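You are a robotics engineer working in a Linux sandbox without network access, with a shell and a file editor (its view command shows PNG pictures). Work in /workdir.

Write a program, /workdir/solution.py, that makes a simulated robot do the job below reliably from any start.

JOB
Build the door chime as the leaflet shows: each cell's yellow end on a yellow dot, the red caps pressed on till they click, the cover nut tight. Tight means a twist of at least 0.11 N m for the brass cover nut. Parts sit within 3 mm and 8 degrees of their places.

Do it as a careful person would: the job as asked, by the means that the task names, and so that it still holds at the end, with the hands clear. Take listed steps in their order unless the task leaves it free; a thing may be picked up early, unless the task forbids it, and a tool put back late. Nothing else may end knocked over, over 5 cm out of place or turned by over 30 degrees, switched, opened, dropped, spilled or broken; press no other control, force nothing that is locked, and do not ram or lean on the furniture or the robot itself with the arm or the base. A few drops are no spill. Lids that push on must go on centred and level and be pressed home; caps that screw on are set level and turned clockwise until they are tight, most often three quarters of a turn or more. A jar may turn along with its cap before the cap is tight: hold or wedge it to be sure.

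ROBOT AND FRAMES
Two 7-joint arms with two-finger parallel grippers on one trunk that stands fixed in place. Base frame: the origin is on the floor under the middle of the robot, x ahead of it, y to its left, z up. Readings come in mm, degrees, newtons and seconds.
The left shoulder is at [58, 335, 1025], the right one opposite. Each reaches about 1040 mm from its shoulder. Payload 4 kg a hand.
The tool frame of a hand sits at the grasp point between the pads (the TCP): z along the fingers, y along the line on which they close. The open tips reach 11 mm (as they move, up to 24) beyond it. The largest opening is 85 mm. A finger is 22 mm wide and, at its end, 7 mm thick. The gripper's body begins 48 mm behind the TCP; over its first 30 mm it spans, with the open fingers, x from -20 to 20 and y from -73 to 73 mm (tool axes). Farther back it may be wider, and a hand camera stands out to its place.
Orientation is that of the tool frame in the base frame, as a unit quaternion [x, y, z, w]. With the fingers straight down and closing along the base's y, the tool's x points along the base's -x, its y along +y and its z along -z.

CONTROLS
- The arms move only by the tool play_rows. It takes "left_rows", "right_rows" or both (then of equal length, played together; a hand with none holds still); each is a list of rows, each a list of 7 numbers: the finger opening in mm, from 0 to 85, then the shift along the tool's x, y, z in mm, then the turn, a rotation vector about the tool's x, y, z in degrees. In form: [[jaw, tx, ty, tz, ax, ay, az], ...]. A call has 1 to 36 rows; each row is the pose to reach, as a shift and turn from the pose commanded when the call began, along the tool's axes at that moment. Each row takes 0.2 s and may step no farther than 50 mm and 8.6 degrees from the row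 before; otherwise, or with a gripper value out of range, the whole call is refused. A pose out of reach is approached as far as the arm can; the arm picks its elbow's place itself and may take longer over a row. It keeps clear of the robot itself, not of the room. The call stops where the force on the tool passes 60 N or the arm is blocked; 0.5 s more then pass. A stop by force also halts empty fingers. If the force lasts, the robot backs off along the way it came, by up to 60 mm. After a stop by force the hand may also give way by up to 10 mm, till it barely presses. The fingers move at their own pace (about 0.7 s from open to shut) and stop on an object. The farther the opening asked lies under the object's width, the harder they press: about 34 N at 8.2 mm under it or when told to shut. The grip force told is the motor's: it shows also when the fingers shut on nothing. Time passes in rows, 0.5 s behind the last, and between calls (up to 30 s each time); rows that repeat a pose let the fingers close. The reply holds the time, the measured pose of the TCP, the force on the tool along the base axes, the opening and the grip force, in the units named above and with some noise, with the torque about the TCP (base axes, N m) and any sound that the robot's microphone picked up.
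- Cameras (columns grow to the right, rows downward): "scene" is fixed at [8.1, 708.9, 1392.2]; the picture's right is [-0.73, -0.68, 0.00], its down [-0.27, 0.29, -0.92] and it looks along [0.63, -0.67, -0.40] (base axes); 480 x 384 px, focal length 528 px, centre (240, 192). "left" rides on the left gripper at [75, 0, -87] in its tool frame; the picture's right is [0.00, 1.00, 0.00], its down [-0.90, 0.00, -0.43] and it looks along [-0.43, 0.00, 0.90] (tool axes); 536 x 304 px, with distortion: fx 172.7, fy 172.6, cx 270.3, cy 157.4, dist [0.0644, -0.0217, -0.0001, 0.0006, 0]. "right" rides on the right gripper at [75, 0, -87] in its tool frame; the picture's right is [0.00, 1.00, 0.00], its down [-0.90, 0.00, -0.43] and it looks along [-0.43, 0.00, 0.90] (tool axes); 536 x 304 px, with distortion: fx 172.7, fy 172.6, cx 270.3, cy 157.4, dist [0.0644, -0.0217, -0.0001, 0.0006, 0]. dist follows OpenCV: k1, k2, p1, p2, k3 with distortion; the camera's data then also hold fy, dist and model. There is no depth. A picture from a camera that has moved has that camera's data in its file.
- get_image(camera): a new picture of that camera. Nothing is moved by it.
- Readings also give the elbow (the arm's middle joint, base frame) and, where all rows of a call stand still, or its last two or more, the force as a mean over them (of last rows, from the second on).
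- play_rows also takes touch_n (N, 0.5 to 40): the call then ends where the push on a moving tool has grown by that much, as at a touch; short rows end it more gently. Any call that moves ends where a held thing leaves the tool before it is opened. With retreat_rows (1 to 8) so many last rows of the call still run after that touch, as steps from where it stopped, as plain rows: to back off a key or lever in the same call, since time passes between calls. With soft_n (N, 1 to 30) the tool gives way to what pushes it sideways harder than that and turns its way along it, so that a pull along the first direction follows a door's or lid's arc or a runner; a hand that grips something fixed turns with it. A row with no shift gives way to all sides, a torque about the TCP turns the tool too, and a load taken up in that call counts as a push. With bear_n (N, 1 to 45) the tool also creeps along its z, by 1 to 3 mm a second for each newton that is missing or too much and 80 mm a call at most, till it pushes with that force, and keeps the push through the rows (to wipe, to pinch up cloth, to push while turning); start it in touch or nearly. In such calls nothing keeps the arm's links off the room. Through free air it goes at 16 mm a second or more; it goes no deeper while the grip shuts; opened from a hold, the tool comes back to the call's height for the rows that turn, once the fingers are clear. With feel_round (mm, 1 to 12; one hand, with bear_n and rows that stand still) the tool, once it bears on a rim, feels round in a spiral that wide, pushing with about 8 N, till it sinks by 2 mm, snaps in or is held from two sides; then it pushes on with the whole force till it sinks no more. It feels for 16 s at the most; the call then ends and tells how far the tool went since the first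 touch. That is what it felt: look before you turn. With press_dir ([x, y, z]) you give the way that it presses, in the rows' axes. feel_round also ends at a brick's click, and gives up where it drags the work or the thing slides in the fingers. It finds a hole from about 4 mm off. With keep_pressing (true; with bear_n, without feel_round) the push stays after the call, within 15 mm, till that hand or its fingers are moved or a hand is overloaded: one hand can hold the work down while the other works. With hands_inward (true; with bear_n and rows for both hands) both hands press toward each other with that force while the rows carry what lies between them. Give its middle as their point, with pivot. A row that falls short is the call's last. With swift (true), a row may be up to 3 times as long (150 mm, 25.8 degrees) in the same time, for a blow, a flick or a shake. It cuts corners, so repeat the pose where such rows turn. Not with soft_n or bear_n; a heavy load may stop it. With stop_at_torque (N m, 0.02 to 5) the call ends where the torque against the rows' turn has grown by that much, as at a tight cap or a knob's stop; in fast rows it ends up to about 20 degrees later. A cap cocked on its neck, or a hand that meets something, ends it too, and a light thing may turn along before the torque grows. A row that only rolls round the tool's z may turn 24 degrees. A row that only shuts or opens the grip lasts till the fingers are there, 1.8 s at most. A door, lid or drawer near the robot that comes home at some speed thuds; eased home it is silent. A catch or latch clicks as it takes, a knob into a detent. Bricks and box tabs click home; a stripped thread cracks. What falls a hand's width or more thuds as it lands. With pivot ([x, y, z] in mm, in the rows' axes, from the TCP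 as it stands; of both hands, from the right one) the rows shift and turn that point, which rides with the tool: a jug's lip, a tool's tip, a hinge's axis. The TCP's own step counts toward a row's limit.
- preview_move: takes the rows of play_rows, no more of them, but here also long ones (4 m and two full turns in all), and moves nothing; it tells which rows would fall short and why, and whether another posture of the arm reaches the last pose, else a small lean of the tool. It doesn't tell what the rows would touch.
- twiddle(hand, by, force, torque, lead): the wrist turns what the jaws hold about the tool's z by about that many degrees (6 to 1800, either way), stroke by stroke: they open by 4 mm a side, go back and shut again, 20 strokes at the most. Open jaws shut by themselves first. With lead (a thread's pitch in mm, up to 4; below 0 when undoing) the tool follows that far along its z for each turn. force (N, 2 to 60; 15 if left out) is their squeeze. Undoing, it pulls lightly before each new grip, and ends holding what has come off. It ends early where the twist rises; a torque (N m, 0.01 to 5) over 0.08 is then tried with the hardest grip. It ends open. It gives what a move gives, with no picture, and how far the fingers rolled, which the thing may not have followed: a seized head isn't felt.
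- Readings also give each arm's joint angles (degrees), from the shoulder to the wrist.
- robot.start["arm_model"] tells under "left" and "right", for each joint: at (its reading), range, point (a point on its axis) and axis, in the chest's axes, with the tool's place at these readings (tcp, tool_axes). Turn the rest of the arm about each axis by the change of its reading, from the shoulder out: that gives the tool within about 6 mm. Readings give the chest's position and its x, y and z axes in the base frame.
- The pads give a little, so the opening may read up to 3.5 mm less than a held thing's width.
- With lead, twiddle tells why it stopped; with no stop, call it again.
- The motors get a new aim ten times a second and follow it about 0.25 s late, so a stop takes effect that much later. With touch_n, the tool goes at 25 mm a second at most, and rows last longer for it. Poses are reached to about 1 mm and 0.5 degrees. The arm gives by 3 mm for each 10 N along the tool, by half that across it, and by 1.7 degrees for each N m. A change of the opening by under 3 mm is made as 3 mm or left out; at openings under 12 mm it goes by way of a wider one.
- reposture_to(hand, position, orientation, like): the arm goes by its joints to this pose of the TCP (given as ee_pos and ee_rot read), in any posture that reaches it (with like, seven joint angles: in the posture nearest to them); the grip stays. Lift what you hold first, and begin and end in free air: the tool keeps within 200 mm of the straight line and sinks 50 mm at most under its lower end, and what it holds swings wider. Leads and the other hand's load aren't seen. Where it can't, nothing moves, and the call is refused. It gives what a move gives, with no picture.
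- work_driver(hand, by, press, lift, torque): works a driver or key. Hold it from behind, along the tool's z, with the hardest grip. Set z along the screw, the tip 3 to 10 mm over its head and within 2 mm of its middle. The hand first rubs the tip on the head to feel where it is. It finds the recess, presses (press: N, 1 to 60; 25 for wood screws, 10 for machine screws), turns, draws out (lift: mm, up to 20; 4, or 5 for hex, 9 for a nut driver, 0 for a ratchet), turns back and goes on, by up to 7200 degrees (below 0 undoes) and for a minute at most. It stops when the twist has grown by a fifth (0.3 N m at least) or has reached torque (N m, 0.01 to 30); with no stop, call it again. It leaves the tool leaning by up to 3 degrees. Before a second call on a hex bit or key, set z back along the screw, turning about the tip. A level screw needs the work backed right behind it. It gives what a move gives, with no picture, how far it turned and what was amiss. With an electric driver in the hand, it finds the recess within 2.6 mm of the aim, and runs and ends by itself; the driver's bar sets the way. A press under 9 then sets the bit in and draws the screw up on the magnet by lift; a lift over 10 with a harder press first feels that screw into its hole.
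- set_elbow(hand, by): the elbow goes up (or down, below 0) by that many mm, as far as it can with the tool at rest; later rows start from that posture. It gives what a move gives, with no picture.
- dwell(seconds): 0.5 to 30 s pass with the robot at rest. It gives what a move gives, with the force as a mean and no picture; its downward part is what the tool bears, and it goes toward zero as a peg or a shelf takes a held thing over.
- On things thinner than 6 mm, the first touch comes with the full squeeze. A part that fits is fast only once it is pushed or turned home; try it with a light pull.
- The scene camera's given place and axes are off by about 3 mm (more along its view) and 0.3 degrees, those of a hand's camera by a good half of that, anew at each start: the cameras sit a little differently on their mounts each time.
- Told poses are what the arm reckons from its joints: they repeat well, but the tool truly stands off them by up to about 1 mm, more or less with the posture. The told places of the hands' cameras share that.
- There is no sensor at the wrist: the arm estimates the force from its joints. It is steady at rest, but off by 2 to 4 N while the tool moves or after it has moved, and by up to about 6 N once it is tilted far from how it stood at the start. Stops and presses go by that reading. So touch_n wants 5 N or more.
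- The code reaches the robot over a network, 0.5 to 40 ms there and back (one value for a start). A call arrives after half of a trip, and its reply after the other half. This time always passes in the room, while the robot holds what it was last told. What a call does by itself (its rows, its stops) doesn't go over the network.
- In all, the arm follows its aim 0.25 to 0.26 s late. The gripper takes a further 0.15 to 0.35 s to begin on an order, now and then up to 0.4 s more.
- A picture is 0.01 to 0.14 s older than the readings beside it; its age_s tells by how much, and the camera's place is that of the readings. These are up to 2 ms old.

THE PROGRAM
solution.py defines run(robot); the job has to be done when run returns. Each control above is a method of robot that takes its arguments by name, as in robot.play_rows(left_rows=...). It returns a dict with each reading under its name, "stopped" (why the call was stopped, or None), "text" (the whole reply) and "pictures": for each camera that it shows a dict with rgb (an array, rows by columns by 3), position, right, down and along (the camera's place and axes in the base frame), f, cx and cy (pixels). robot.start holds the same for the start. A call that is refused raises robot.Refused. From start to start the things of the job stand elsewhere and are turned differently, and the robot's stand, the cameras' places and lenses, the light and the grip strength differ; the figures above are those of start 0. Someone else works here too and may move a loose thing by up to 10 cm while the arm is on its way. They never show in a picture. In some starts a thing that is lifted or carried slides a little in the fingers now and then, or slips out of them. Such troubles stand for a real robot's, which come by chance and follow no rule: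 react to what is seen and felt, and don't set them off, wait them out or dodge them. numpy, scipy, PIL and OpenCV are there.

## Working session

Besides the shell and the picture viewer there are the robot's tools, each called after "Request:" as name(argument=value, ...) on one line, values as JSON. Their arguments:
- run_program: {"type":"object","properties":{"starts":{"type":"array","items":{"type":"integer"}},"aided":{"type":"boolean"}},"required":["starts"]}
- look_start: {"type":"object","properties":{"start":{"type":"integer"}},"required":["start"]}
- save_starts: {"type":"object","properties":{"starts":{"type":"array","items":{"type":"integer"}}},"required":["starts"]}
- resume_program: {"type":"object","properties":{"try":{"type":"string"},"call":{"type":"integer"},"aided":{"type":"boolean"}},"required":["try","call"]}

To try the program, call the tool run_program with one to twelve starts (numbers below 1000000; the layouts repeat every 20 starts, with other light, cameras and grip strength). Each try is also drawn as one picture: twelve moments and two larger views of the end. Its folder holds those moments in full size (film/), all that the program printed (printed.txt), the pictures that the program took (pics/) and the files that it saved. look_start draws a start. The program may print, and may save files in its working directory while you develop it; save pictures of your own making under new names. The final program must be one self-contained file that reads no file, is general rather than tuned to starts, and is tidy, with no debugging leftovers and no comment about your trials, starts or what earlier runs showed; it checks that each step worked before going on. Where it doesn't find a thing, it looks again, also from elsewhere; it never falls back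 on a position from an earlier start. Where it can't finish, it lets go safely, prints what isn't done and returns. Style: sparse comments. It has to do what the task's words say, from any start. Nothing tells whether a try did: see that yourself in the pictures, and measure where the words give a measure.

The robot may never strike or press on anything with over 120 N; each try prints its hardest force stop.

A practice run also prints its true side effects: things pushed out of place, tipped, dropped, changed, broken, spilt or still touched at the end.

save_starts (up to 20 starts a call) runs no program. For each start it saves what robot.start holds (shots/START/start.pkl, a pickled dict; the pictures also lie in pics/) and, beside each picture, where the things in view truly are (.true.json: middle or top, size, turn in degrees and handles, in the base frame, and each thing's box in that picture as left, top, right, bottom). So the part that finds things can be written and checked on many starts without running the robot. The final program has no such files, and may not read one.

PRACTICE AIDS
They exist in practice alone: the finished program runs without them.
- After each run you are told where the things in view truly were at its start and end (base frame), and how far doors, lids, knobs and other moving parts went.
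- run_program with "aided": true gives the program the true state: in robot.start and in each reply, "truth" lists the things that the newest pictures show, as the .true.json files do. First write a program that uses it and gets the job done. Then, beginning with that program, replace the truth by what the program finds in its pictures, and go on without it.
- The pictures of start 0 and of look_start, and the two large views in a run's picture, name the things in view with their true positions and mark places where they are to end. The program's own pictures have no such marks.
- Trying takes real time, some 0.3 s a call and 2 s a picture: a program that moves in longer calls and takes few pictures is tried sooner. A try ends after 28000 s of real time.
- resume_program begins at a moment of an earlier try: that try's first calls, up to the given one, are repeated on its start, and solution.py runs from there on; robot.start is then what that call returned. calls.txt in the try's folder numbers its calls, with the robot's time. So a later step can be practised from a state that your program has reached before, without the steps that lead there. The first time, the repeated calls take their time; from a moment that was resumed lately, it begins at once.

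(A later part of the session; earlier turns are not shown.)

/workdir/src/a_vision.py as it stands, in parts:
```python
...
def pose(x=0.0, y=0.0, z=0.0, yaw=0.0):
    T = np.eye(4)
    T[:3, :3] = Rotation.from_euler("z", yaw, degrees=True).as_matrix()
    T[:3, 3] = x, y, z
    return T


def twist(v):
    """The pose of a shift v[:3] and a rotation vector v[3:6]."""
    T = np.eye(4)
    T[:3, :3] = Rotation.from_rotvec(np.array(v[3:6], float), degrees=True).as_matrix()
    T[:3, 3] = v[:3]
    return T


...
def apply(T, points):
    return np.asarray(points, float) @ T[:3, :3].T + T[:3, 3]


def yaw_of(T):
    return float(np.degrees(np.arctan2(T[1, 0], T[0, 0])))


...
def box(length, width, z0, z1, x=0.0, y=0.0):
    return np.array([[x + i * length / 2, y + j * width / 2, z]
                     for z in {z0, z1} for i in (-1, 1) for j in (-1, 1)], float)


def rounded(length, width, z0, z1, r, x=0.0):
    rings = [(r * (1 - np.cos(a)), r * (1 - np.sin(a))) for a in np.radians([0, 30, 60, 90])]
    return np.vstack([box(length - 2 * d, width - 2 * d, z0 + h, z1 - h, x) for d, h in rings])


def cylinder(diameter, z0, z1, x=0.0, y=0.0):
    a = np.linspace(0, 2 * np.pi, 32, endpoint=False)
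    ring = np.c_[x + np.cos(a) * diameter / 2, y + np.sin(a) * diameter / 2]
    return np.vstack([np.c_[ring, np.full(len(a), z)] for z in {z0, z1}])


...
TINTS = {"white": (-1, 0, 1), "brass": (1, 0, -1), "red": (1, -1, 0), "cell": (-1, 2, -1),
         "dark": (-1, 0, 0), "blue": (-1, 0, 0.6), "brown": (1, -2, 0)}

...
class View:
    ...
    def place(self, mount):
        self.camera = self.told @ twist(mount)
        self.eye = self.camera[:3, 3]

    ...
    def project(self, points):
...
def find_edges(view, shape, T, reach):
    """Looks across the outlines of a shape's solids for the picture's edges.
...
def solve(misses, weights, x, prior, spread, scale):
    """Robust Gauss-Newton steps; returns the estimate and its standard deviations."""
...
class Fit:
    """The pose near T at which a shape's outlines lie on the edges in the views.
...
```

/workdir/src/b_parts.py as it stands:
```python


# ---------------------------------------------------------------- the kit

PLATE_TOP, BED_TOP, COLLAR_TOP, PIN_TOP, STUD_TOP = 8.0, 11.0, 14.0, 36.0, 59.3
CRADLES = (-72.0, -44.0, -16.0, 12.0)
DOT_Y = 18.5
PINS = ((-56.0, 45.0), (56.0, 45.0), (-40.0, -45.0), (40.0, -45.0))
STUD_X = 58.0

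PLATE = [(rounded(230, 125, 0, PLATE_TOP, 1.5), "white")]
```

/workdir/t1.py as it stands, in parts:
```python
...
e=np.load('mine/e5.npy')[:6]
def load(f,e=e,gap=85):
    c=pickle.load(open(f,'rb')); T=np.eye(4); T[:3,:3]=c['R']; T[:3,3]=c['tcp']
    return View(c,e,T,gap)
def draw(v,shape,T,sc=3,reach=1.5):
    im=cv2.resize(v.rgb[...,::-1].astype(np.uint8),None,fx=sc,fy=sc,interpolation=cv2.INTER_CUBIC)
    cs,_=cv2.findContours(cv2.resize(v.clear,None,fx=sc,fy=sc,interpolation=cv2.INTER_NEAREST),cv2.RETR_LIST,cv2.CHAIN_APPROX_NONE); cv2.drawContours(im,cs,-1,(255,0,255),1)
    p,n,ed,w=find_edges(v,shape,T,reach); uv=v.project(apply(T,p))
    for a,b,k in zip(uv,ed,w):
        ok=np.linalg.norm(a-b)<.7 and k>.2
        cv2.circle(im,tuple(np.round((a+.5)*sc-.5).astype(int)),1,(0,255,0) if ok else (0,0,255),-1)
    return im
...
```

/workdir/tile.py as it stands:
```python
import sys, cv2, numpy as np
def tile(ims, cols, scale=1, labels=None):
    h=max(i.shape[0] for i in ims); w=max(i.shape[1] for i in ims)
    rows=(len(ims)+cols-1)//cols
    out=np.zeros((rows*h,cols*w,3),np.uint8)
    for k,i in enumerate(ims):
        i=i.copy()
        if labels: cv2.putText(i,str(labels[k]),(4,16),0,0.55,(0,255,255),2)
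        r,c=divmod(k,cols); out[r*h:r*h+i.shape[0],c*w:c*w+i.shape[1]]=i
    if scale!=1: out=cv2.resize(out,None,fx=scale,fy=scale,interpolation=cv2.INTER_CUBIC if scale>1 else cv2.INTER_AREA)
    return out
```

View /workdir/mine/o.png

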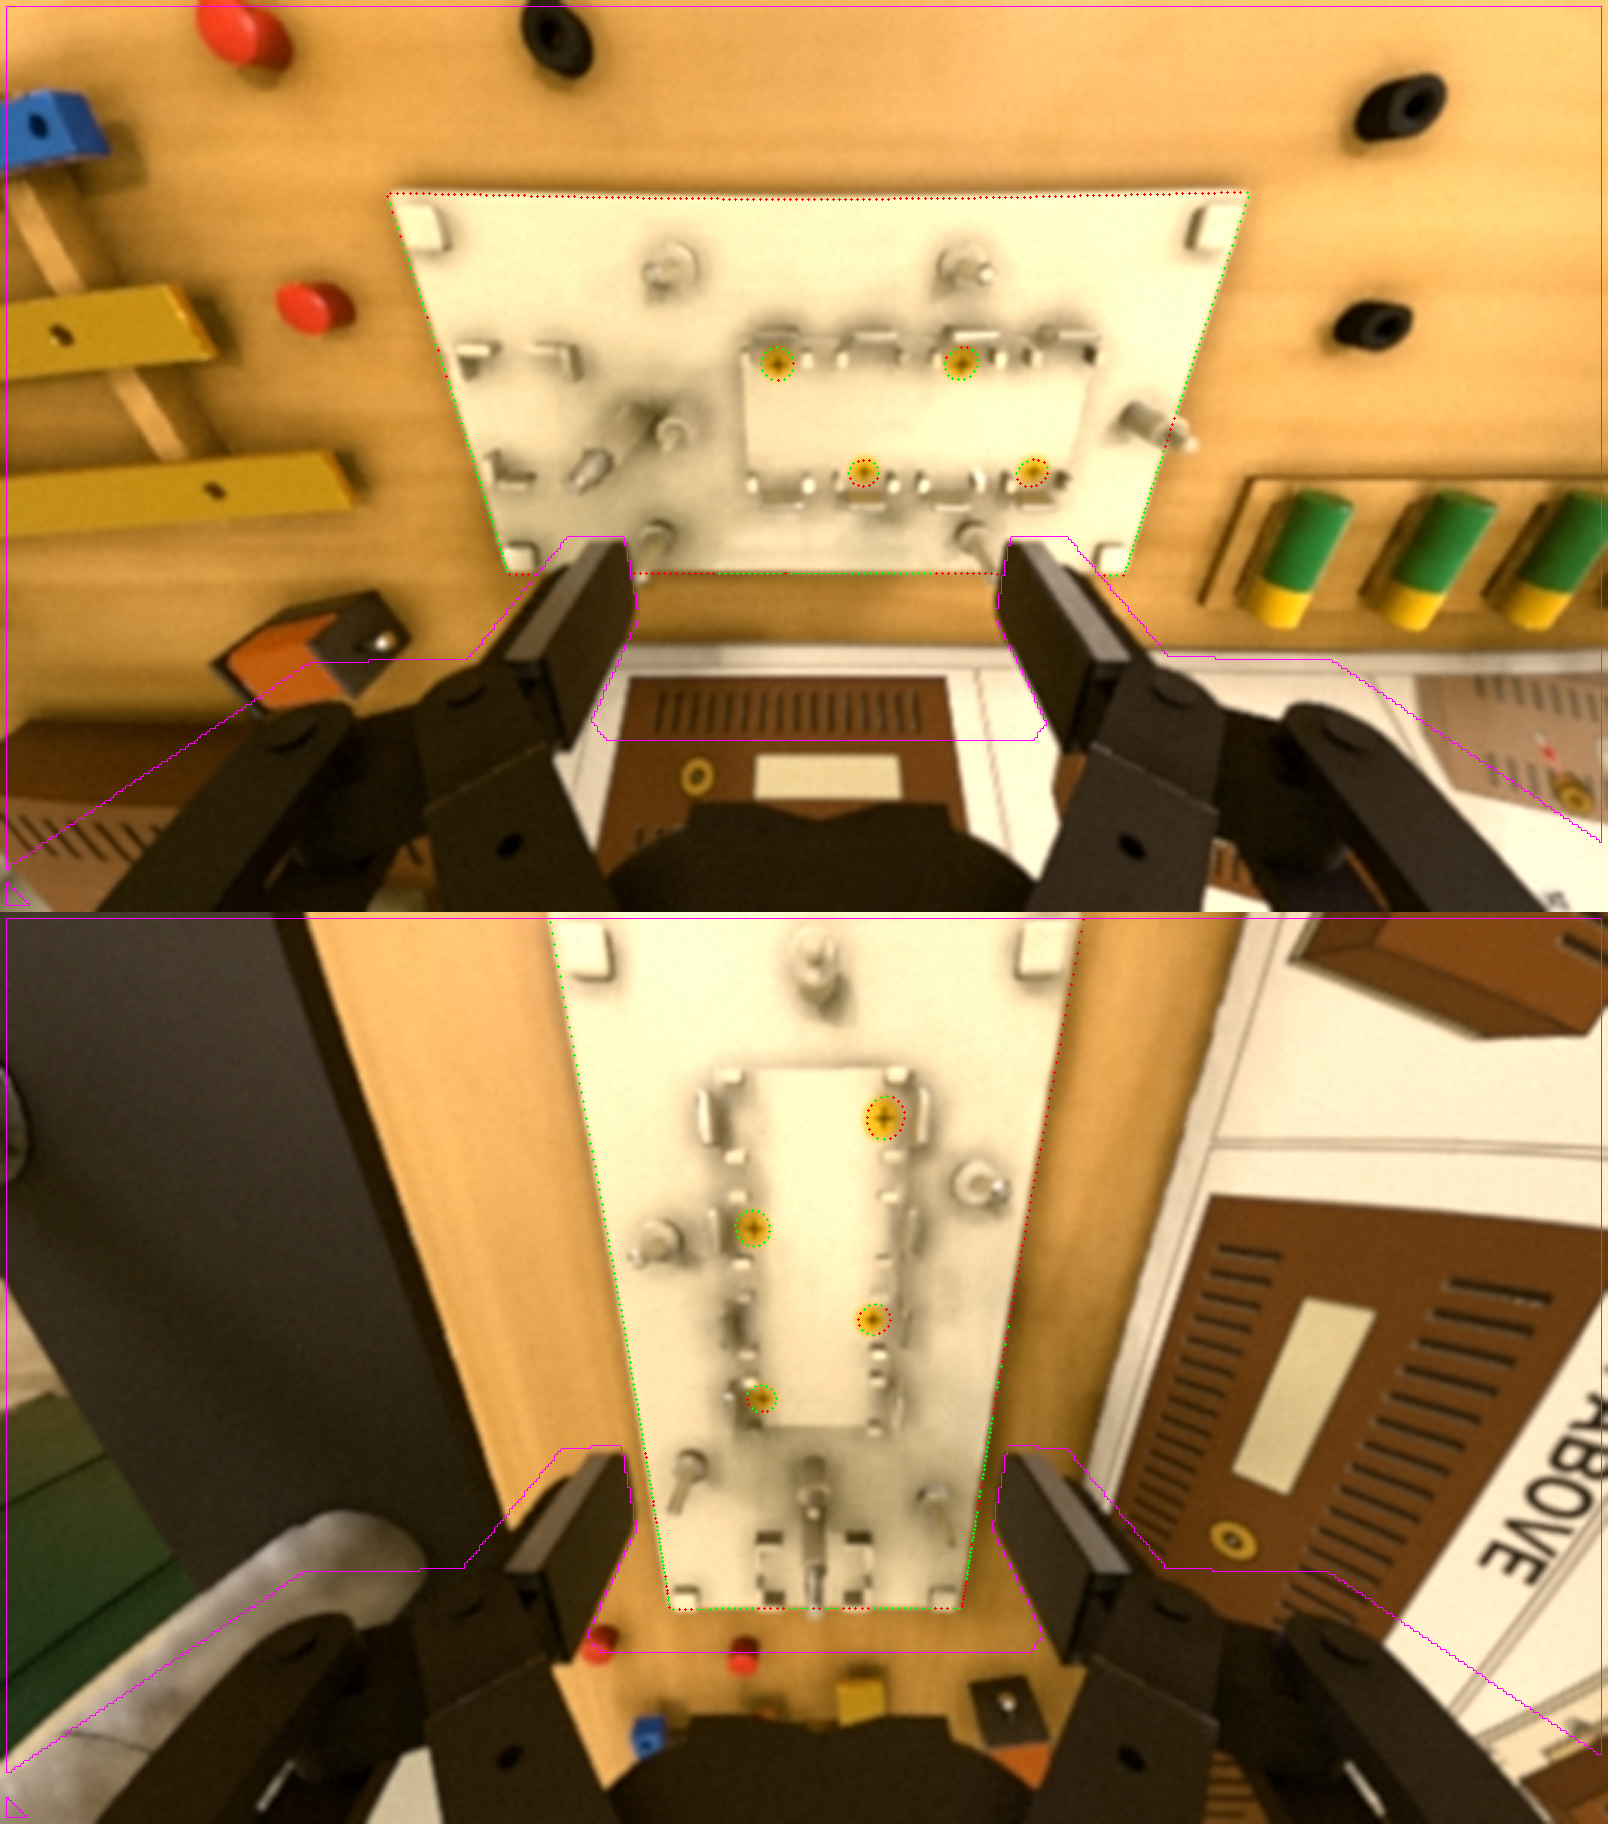

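```bash
cd /workdir
cat > t2.py <<'E'
from t1 import *
from scipy.optimize import least_squares
def calib(V,B,shape=PLATE):
    x=np.zeros(13); spread=np.array([2.5,2.5,2.5,.2,.2,.2,5,5,.1,.1,.1,3,.3])
    for span in (6,4,2,1.5,1.5):
        for v in V: v.place(x[:6])
        ed=[find_edges(v,shape,B@twist(x[6:12]),span) for v in V]
        def misses(x):
            at=B@twist(x[6:12]); out=[]
            for v,(p,n,s,_) in zip(V,ed):
                v.place(x[:6]); out.append(((v.project(apply(at,p))-s)*n).sum(1)+x[12])
            return np.concatenate(out)
        x,sig=solve(misses,np.concatenate([e[3] for e in ed]),x,np.zeros(13),spread,max(.5,span-1))
    return x,sig
V=[load(f'runs/004_start5/r{k}.pkl') for k in range(42)]
B=pose(423.3,-85.4,905,-90)
if __name__=='__main__':
    for ks in ([13,16,19,22],[2,15,19,23],[1,2,3,4,5,6,13,14,15,16,17,18,19,20,21,22,23]):
        x,s=calib([V[k] for k in ks],B); print(x,s)
    np.save('mine/e5b.npy',x)
x=np.load('mine/e5b.npy')
for v in V: v.place(x[:6])
B=B@twist(x[6:12])
def dims(name,views,make,p0,T,spread):
    p=np.array(p0,float); x=np.zeros(7); n=len(p); spread=np.r_[np.maximum(spread,1e-3),.1]
    T=Fit(views,make(*p),T,spread[:6]).pose
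    best=None
    def cost(p):
        f=Fit(views,make(*p),T,spread[:6],2)
        r=[]
        for v in views:
            P,N,S,W=find_edges(v,make(*p),f.pose,1.5); d=((v.project(apply(f.pose,P))-S)*N).sum(1); r.append(np.c_[np.log1p((d/.4)**2)*W,W])
        r=np.vstack(r); return r[:,0].sum()/r[:,1].sum(),f
    c,f=cost(p)
    for st in (1,.5,.25):
        for rep in range(2):
            for i in range(n):
                for s in (st,-st):
                    while True:
                        q=p.copy(); q[i]+=s; c2,f2=cost(q)
                        if c2<c-1e-3: p,c,f=q,c2,f2
                        else: break
    print(name,p,round(c,2),'pose',f.pose[:3,3],round(yaw_of(f.pose),2),'score',round(f.score,2),'swell',round(f.swell,2))
    return make(*p),f.pose
if __name__=='__main__':
    S=[3,3,0,0,0,3];S0=[3,3,0,0,0,0]
    ims=[]
    def show(v,r,w=90):
        im=draw(v,*r,sc=4); u,vv=(v.project(r[1][:3,3])*4).astype(int); u=np.clip(u,w*2,im.shape[1]-w*2); vv=np.clip(vv,200,im.shape[0]-200); ims.append(im[vv-200:vv+200,u-w*2:u+w*2][::-1,::-1])
    r=dims('nut',[V[k] for k in (28,31,33,39)],lambda d,h,b:[(cylinder(d,0,h),'brass'),(cylinder(b,h,h),'dark')],[22,14,6.4],pose(504,-432,905),S0); show(V[31],r); show(V[28],r)
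    r=dims('cap',[V[k] for k in (1,4,26,27,29,40,41)],lambda d,h,b:[(np.vstack([cylinder(d,0,h-b),cylinder(d-2*b,h,h)]),'red')],[14,12,1],pose(391,-232,905),S0); show(V[26],r);show(V[41],r)
    r=dims('grommet',[V[k] for k in (2,3,19,20,22)],lambda d,h:[(cylinder(d,0,h),'dark')],[14,10],pose(397,79,905),S0); show(V[3],r)
    r=dims('coil',[V[k] for k in (29,30,34,38,39)],lambda l,w,h:[(box(l,w,h,h),'red')],[33.5,25,29],pose(515,-272,905,-77),S); show(V[39],r); show(V[30],r)
    r=dims('long',[V[k] for k in (26,28,29,30,38,39,40)],lambda l,w,h,b:[(box(l,w,0,4),'brass')]+[(cylinder(b,4,4,s*h),'dark') for s in(-1,1)],[190,20,56,6],pose(452,-333,917,-85),[3,3,2,0,0,3]);show(V[39],r)
    r=dims('short',[V[k] for k in (26,27,28,29,38,39,40)],lambda l,w,h,b:[(box(l,w,0,4),'brass')]+[(cylinder(b,4,4,s*h),'dark') for s in(-1,1)],[156,20,40,6],pose(401,-338,917,-85),[3,3,2,0,0,3]);show(V[40],r)
    r=dims('clamp',[V[k] for k in (26,27,39,40)],lambda l,w,h,b:[(box(l,w,0,9),'blue')]+[(cylinder(b,9,9,s*h),'hole') for s in(-1,1)],[158,14,72.5,6],pose(353,-342,917,-85),[3,3,2,0,0,3]);show(V[40],r)
    def cover(h,pitch,x0,y0,sl,sw,hole,hl,hw,hx):
        return [(box(230,125,0,h),'brown'),(rounded(hl,hw,h-3,51,2.5,hx),'green'),(cylinder(7,h,h,hole),'dark')]+[(box(sw,sl,h,h,x0+(i-7.5)*pitch,s*y0),'dark') for i in range(16) for s in(-1,1)]
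    r=dims('cover',[V[k] for k in (35,36,37)],cover,[39,12,0,39,26,4,58,95,24,-30],pose(633,-325,905,-90),[3,3,0,0,0,3])
    cv2.imwrite('mine/o.png',np.vstack([tile(ims,5),cv2.resize(draw(V[35],*r),(1800,1020))[300:]]))
E
sed -i 's/"brown": (1, -2, 0)}/"brown": (1, -2, 0),\n         "hole": (0, 0, -1), "green": (0, 1, 0)}/' src/a_vision.py; time python3 t2.py
```

```text
[-0.5   2.89 -0.74 -0.05 -0.08  0.07  0.03 -0.69 -0.    0.03 -0.06  0.03 -0.03] [0.32 0.18 0.2  0.05 0.06 0.12 0.08 0.02 0.1  0.06 0.06 0.1  0.07]
[-0.64  2.97 -0.65 -0.01 -0.02 -0.1  -0.06 -0.71 -0.    0.07 -0.09  0.19 -0.02] [0.35 0.14 0.16 0.04 0.11 0.14 0.05 0.02 0.1  0.05 0.04 0.17 0.07]
[-0.5   2.93 -0.65 -0.03 -0.08  0.08 -0.02 -0.7  -0.    0.03 -0.09  0.02 -0.05] [0.05 0.08 0.1  0.02 0.01 0.01 0.02 0.01 0.1  0.03 0.02 0.01 0.02]
nut [21.  15.   6.4] 1.04 pose [ 505.12 -430.91  905.  ] 0.0 score 0.56 swell -0.12
cap [13.  12.5  1. ] 0.6 pose [ 390.93 -232.11  905.  ] -0.0 score 0.73 swell -0.03
grommet [13.  9.] 0.28 pose [396.29  79.09 905.  ] 0.0 score 0.98 swell 0.05
coil [33.5 26.  30. ] 0.79 pose [ 514.99 -272.05  905.  ] -76.36 score 0.5 swell -0.11
long [187.25  19.75  55.5    3.75] 0.94 pose [ 450.39 -333.76  916.85] -84.91 score 0.6 swell -0.04
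short [157.25  20.    40.25   6.  ] 0.88 pose [ 399.59 -338.71  915.28] -84.89 score 0.6 swell -0.07
clamp [158.    14.25  72.     5.  ] 0.27 pose [ 352.75 -342.13  916.55] -84.91 score 0.84 swell -0.03
cover [ 39.    12.     0.5   39.    25.75   3.75  58.25  95.5   23.75 -30.  ] 0.28 pose [ 632.86 -324.66  905.  ] -90.03 score 0.85 swell -0.02
real	0m39.077s
user	0m38.934s
sys	0m0.304s
```

View /workdir/mine/o.png

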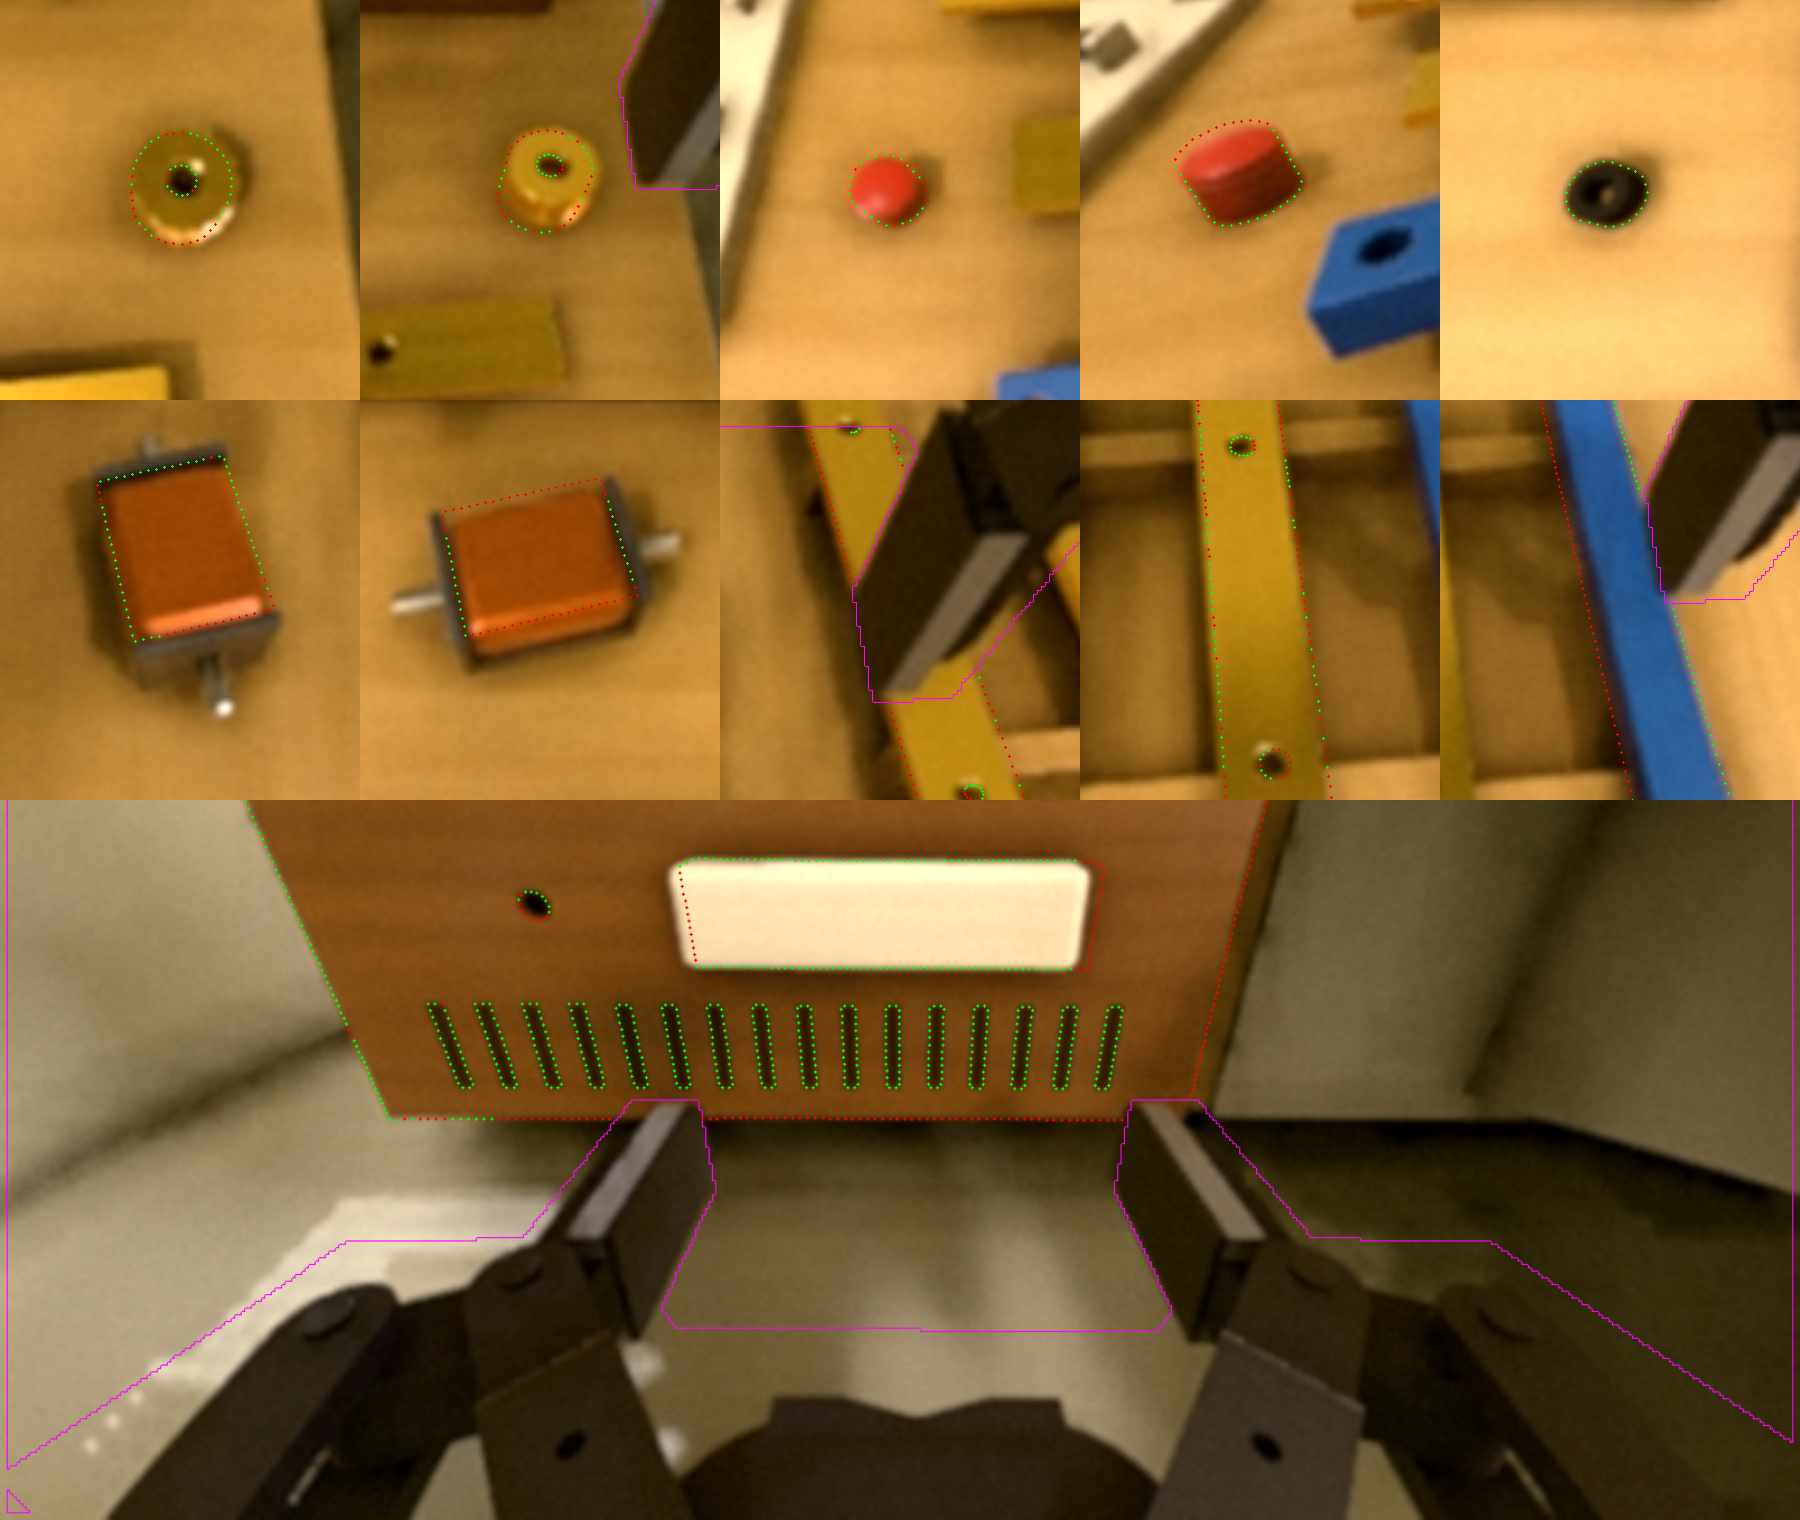

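```bash
cd /workdir; ls; cat src/a_vision.py; cat src/b_parts.py
```

```text
col.py
geo.py
leaf.py
lib0.py
met1.py
met2.py
met3.py
met4.py
met5.py
mine
pics
runs
shots
solution.py
src
start0
t1.py
t2.py
tile.py
v.py
"""Builds the door chime: cells, clamp, coil, grommets, tone bars, caps, cover, nut.

Lengths are in mm, angles in degrees, poses are 4x4 matrices. A part's frame has its
origin in the middle of its underside. The chime's frame is that of its base plate:
x towards the coil's end, y towards the long bar, z up from the bench.
"""
import cv2
import numpy as np
from scipy import ndimage
from scipy.spatial.transform import Rotation


# ---------------------------------------------------------------- geometry

def pose(x=0.0, y=0.0, z=0.0, yaw=0.0):
    T = np.eye(4)
    T[:3, :3] = Rotation.from_euler("z", yaw, degrees=True).as_matrix()
    T[:3, 3] = x, y, z
    return T


def twist(v):
    """The pose of a shift v[:3] and a rotation vector v[3:6]."""
    T = np.eye(4)
    T[:3, :3] = Rotation.from_rotvec(np.array(v[3:6], float), degrees=True).as_matrix()
    T[:3, 3] = v[:3]
    return T


def untwist(T):
    return np.r_[T[:3, 3], Rotation.from_matrix(T[:3, :3]).as_rotvec(degrees=True)]


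def inv(T):
    return np.linalg.inv(T)


def apply(T, points):
    return np.asarray(points, float) @ T[:3, :3].T + T[:3, 3]


def yaw_of(T):
    return float(np.degrees(np.arctan2(T[1, 0], T[0, 0])))


def tilt_of(T):
    return float(np.degrees(np.arccos(np.clip(T[2, 2], -1, 1))))


def wrap(angle, period=360.0):
    return (angle + period / 2) % period - period / 2


def apart(A, B):
    return float(np.hypot(*(A[:2, 3] - B[:2, 3])))


def box(length, width, z0, z1, x=0.0, y=0.0):
    return np.array([[x + i * length / 2, y + j * width / 2, z]
                     for z in {z0, z1} for i in (-1, 1) for j in (-1, 1)], float)


def rounded(length, width, z0, z1, r, x=0.0):
    rings = [(r * (1 - np.cos(a)), r * (1 - np.sin(a))) for a in np.radians([0, 30, 60, 90])]
    return np.vstack([box(length - 2 * d, width - 2 * d, z0 + h, z1 - h, x) for d, h in rings])


def cylinder(diameter, z0, z1, x=0.0, y=0.0):
    a = np.linspace(0, 2 * np.pi, 32, endpoint=False)
    ring = np.c_[x + np.cos(a) * diameter / 2, y + np.sin(a) * diameter / 2]
    return np.vstack([np.c_[ring, np.full(len(a), z)] for z in {z0, z1}])


# ---------------------------------------------------------------- pictures

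# Mixes of red, green and blue (each relative to the bench's wood) in which a material stands out.
TINTS = {"white": (-1, 0, 1), "brass": (1, 0, -1), "red": (1, -1, 0), "cell": (-1, 2, -1),
         "dark": (-1, 0, 0), "blue": (-1, 0, 0.6), "brown": (1, -2, 0),
         "hole": (0, 0, -1), "green": (0, 1, 0)}


def tip_reach(gap):
    """How far the fingertips stand beyond the TCP."""
    return float(np.interp(gap, [0, 20, 30, 40, 60, 85], [24, 24, 23.3, 22.3, 18.7, 11]))


def gripper_solids(gap):
    g, t = gap / 2, tip_reach(gap)
    solids = [box(40, 80, -70, -48)]
    for s in (-1, 1):
        solids.append(box(22, 12, t - 42, t - 3, 0, s * (g + 6)))
        solids.append(np.vstack([box(26, 33, t - 40, t - 40, 0, s * (g + 16.5)),
                                 box(36, 55 + g / 3, -62, -62, 0, s * (36 + g / 6))]))
    return solids


class View:
    """A hand camera's picture, with the camera's corrected pose."""

    def __init__(self, picture, mount, tool, gap, wood=None):
        self.told = np.eye(4)
        axes = np.c_[picture["right"], picture["down"], picture["along"]]
        self.told[:3, :3] = Rotation.from_matrix(axes).as_matrix()
        self.told[:3, 3] = picture["position"]
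        self.place(mount)
        self.tool, self.gap = tool, gap
        self.focal = np.array([picture["f"], picture.get("fy", picture["f"])])
        self.centre = np.array([picture["cx"], picture["cy"]])
        self.dist = np.array(picture.get("dist", np.zeros(5)), float)
        self.rgb = np.asarray(picture["rgb"], np.float32)[..., :3]
        self.clear = np.ones(self.rgb.shape[:2], np.uint8)
        for solid in gripper_solids(gap):
            outline = cv2.convexHull(self.project(apply(tool, solid)).round().astype(np.int32))
            cv2.fillConvexPoly(self.clear, outline, 0)
        self.clear[[0, 1, -2, -1]] = self.clear[:, [0, 1, -2, -1]] = 0
        self.wood = self.wood_colour(wood)
        self.colour = (self.rgb + 4) / (self.wood + 4)

    def place(self, mount):
        self.camera = self.told @ twist(mount)
        self.eye = self.camera[:3, 3]

    def wood_colour(self, guess):
        pixels = self.rgb[self.clear > 0][::5] + 4
        hue = np.log(pixels[:, :2] / pixels[:, 1:])
        usable = (pixels[:, 0] > 60) & (pixels[:, 0] < 254)
        if guess is None:
            aim, span = np.array([0.3, 0.7]), np.array([0.15, 0.35])
        else:
            aim, span = np.log((guess[:2] + 4) / (guess[1:] + 4)), np.array([0.06, 0.2])
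        alike = usable & (np.abs(hue - aim) < span).all(1)
        if alike.sum() < 1000 and guess is not None:
            return guess
        return (np.median(pixels[alike if alike.any() else usable], axis=0) - 4).astype(np.float32)

    def flat(self, points):
        p = (np.asarray(points, float) - self.eye) @ self.camera[:3, :3]
        return p[..., :2] / np.maximum(p[..., 2:], 1.0)

    def project(self, points):
        q = self.flat(points)
        x, y = q[..., 0], q[..., 1]
        k1, k2, p1, p2, k3 = self.dist
        r = np.minimum(x * x + y * y, 3.3)
        g = 1 + r * (k1 + r * (k2 + r * k3))
        bent = np.stack([x * g + 2 * p1 * x * y + p2 * (r + 2 * x * x),
                         y * g + 2 * p2 * x * y + p1 * (r + 2 * y * y)], -1)
        return np.clip(bent * self.focal + self.centre, -3000, 3000)

    def sample(self, image, pixels, method=cv2.INTER_LINEAR):
        pixels = np.asarray(pixels, np.float32)
        return cv2.remap(image, pixels[..., 0], pixels[..., 1], method)

    def tint(self, name):
        return self.colour @ np.array(TINTS[name], np.float32)

    def colours_at(self, points):
        """Colours at a grid of points, and whether each is in sight."""
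        pixels = self.project(points)
        return self.sample(self.colour, pixels), self.sample(self.clear, pixels, cv2.INTER_NEAREST) > 0


def find_edges(view, shape, T, reach):
    """Looks across the outlines of a shape's solids for the picture's edges.

    Returns the outline points (in the shape's frame), their outward normals and the
    edges' places (in the picture), and a weight for each."""
    found = []
    for tint in sorted({tint for _, tint in shape}):
        points, tangents = [], []
        for solid in (s for s, t in shape if t == tint):
            flat = view.flat(apply(T, solid)) * view.focal
            ring = cv2.convexHull(flat.astype(np.float32), returnPoints=False)[:, 0]
            a, b = ring, np.roll(ring, -1)
            lengths = np.linalg.norm(flat[b] - flat[a], axis=1) + 1e-9
            ends = np.cumsum(lengths)
            count = int(np.clip(ends[-1] / 2, 16, 400))
            along = (np.arange(count) + 0.5) * ends[-1] / count
            k = np.searchsorted(ends, along)
            step = solid[b[k]] - solid[a[k]]
            points.append(solid[b[k]] - step * ((ends[k] - along) / lengths[k])[:, None])
            tangents.append(step / np.linalg.norm(step, axis=1, keepdims=True))
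        points, tangents = np.vstack(points), np.vstack(tangents)
        pixels = view.project(apply(T, points))
        d = view.project(apply(T, points + 0.2 * tangents)) - pixels
        normals = np.c_[d[:, 1], -d[:, 0]] / (np.linalg.norm(d, axis=1, keepdims=True) + 1e-12)
        offsets = np.arange(-reach - 1.5, reach + 1.51, 0.25)
        lines = pixels[:, None] + offsets[None, :, None] * normals[:, None]
        near = lines[:, np.abs(offsets) <= 1.5]
        seen = view.sample(view.clear, near, cv2.INTER_NEAREST).all(1)
        profile = view.sample(view.tint(tint), lines, cv2.INTER_CUBIC)
        drop = -4 * ndimage.gaussian_filter1d(profile, 2.5, axis=1, order=1, mode="nearest")
        drop *= view.sample(view.clear, lines, cv2.INTER_NEAREST)
        best = 6 + np.argmax((drop * (1 - 0.4 * (offsets / reach) ** 2))[:, 6:-6], axis=1)
        before, peak, after = (drop[np.arange(len(best)), best + i] for i in (-1, 0, 1))
        fine = 0.5 * (after - before) / np.maximum(2 * peak - before - after, 1e-6)
        edges = pixels + normals * (offsets[best] + 0.25 * np.clip(fine, -3, 3))[:, None]
        usual = np.percentile(peak[seen], 70) if seen.any() else 1.0
        weight = np.clip(peak / max(0.7 * usual, 0.04), 0, 1) ** 2 * (peak > 0.02) * (np.abs(fine) < 3)
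        found.append([part[seen] for part in (points, normals, edges, weight)])
    return [np.concatenate(parts) for parts in zip(*found)]


def solve(misses, weights, x, prior, spread, scale):
    """Robust Gauss-Newton steps; returns the estimate and its standard deviations."""
    for _ in range(4):
        r = misses(x)
        J = np.stack([(misses(x + 0.01 * e) - r) / 0.01 for e in np.eye(len(x))], 1)
        w = 3 * weights / (1 + (r / scale) ** 2) ** 2
        H = J.T @ (J * w[:, None]) + np.diag(1 / spread ** 2)
        x = x - np.linalg.solve(H, J.T @ (w * r) + (x - prior) / spread ** 2)
    return x, np.sqrt(np.diag(np.linalg.inv(H)))


class Fit:
    """The pose near T at which a shape's outlines lie on the edges in the views.

    spread tells how far it may differ from T along and about the shape's own axes."""

    def __init__(self, views, shape, T, spread, reach=6):
        spread = np.r_[np.maximum(spread, 1e-3), 0.3]
        x = np.zeros(7)
        for span in (reach, reach, (reach + 2) / 2, 2, 1.5):
            edges = [find_edges(view, shape, T @ twist(x), span) for view in views]
            weights = np.concatenate([e[3] for e in edges])

            def misses(x):
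                at = T @ twist(x)
                return np.concatenate([((view.project(apply(at, points)) - seen) * normals).sum(1) + x[6]
                                       for view, (points, normals, seen, _) in zip(views, edges)])

            x, sigma = solve(misses, weights, x, np.zeros(7), spread, max(0.5, span - 1))
        self.pose, self.sigma, self.swell = T @ twist(x), sigma[:6], x[6]
        good = (np.abs(misses(x)) < 0.7) & (weights > 0.2)
        self.support = int(good.sum())
        self.score = self.support / max(len(good), 8)


# ---------------------------------------------------------------- the kit

PLATE_TOP, BED_TOP, COLLAR_TOP, PIN_TOP, STUD_TOP = 8.0, 11.0, 14.0, 36.0, 59.3
CRADLES = (-72.0, -44.0, -16.0, 12.0)
DOT_Y = 18.5
PINS = ((-56.0, 45.0), (56.0, 45.0), (-40.0, -45.0), (40.0, -45.0))
STUD_X = 58.0

PLATE = [(rounded(230, 125, 0, PLATE_TOP, 1.5), "white")]
```

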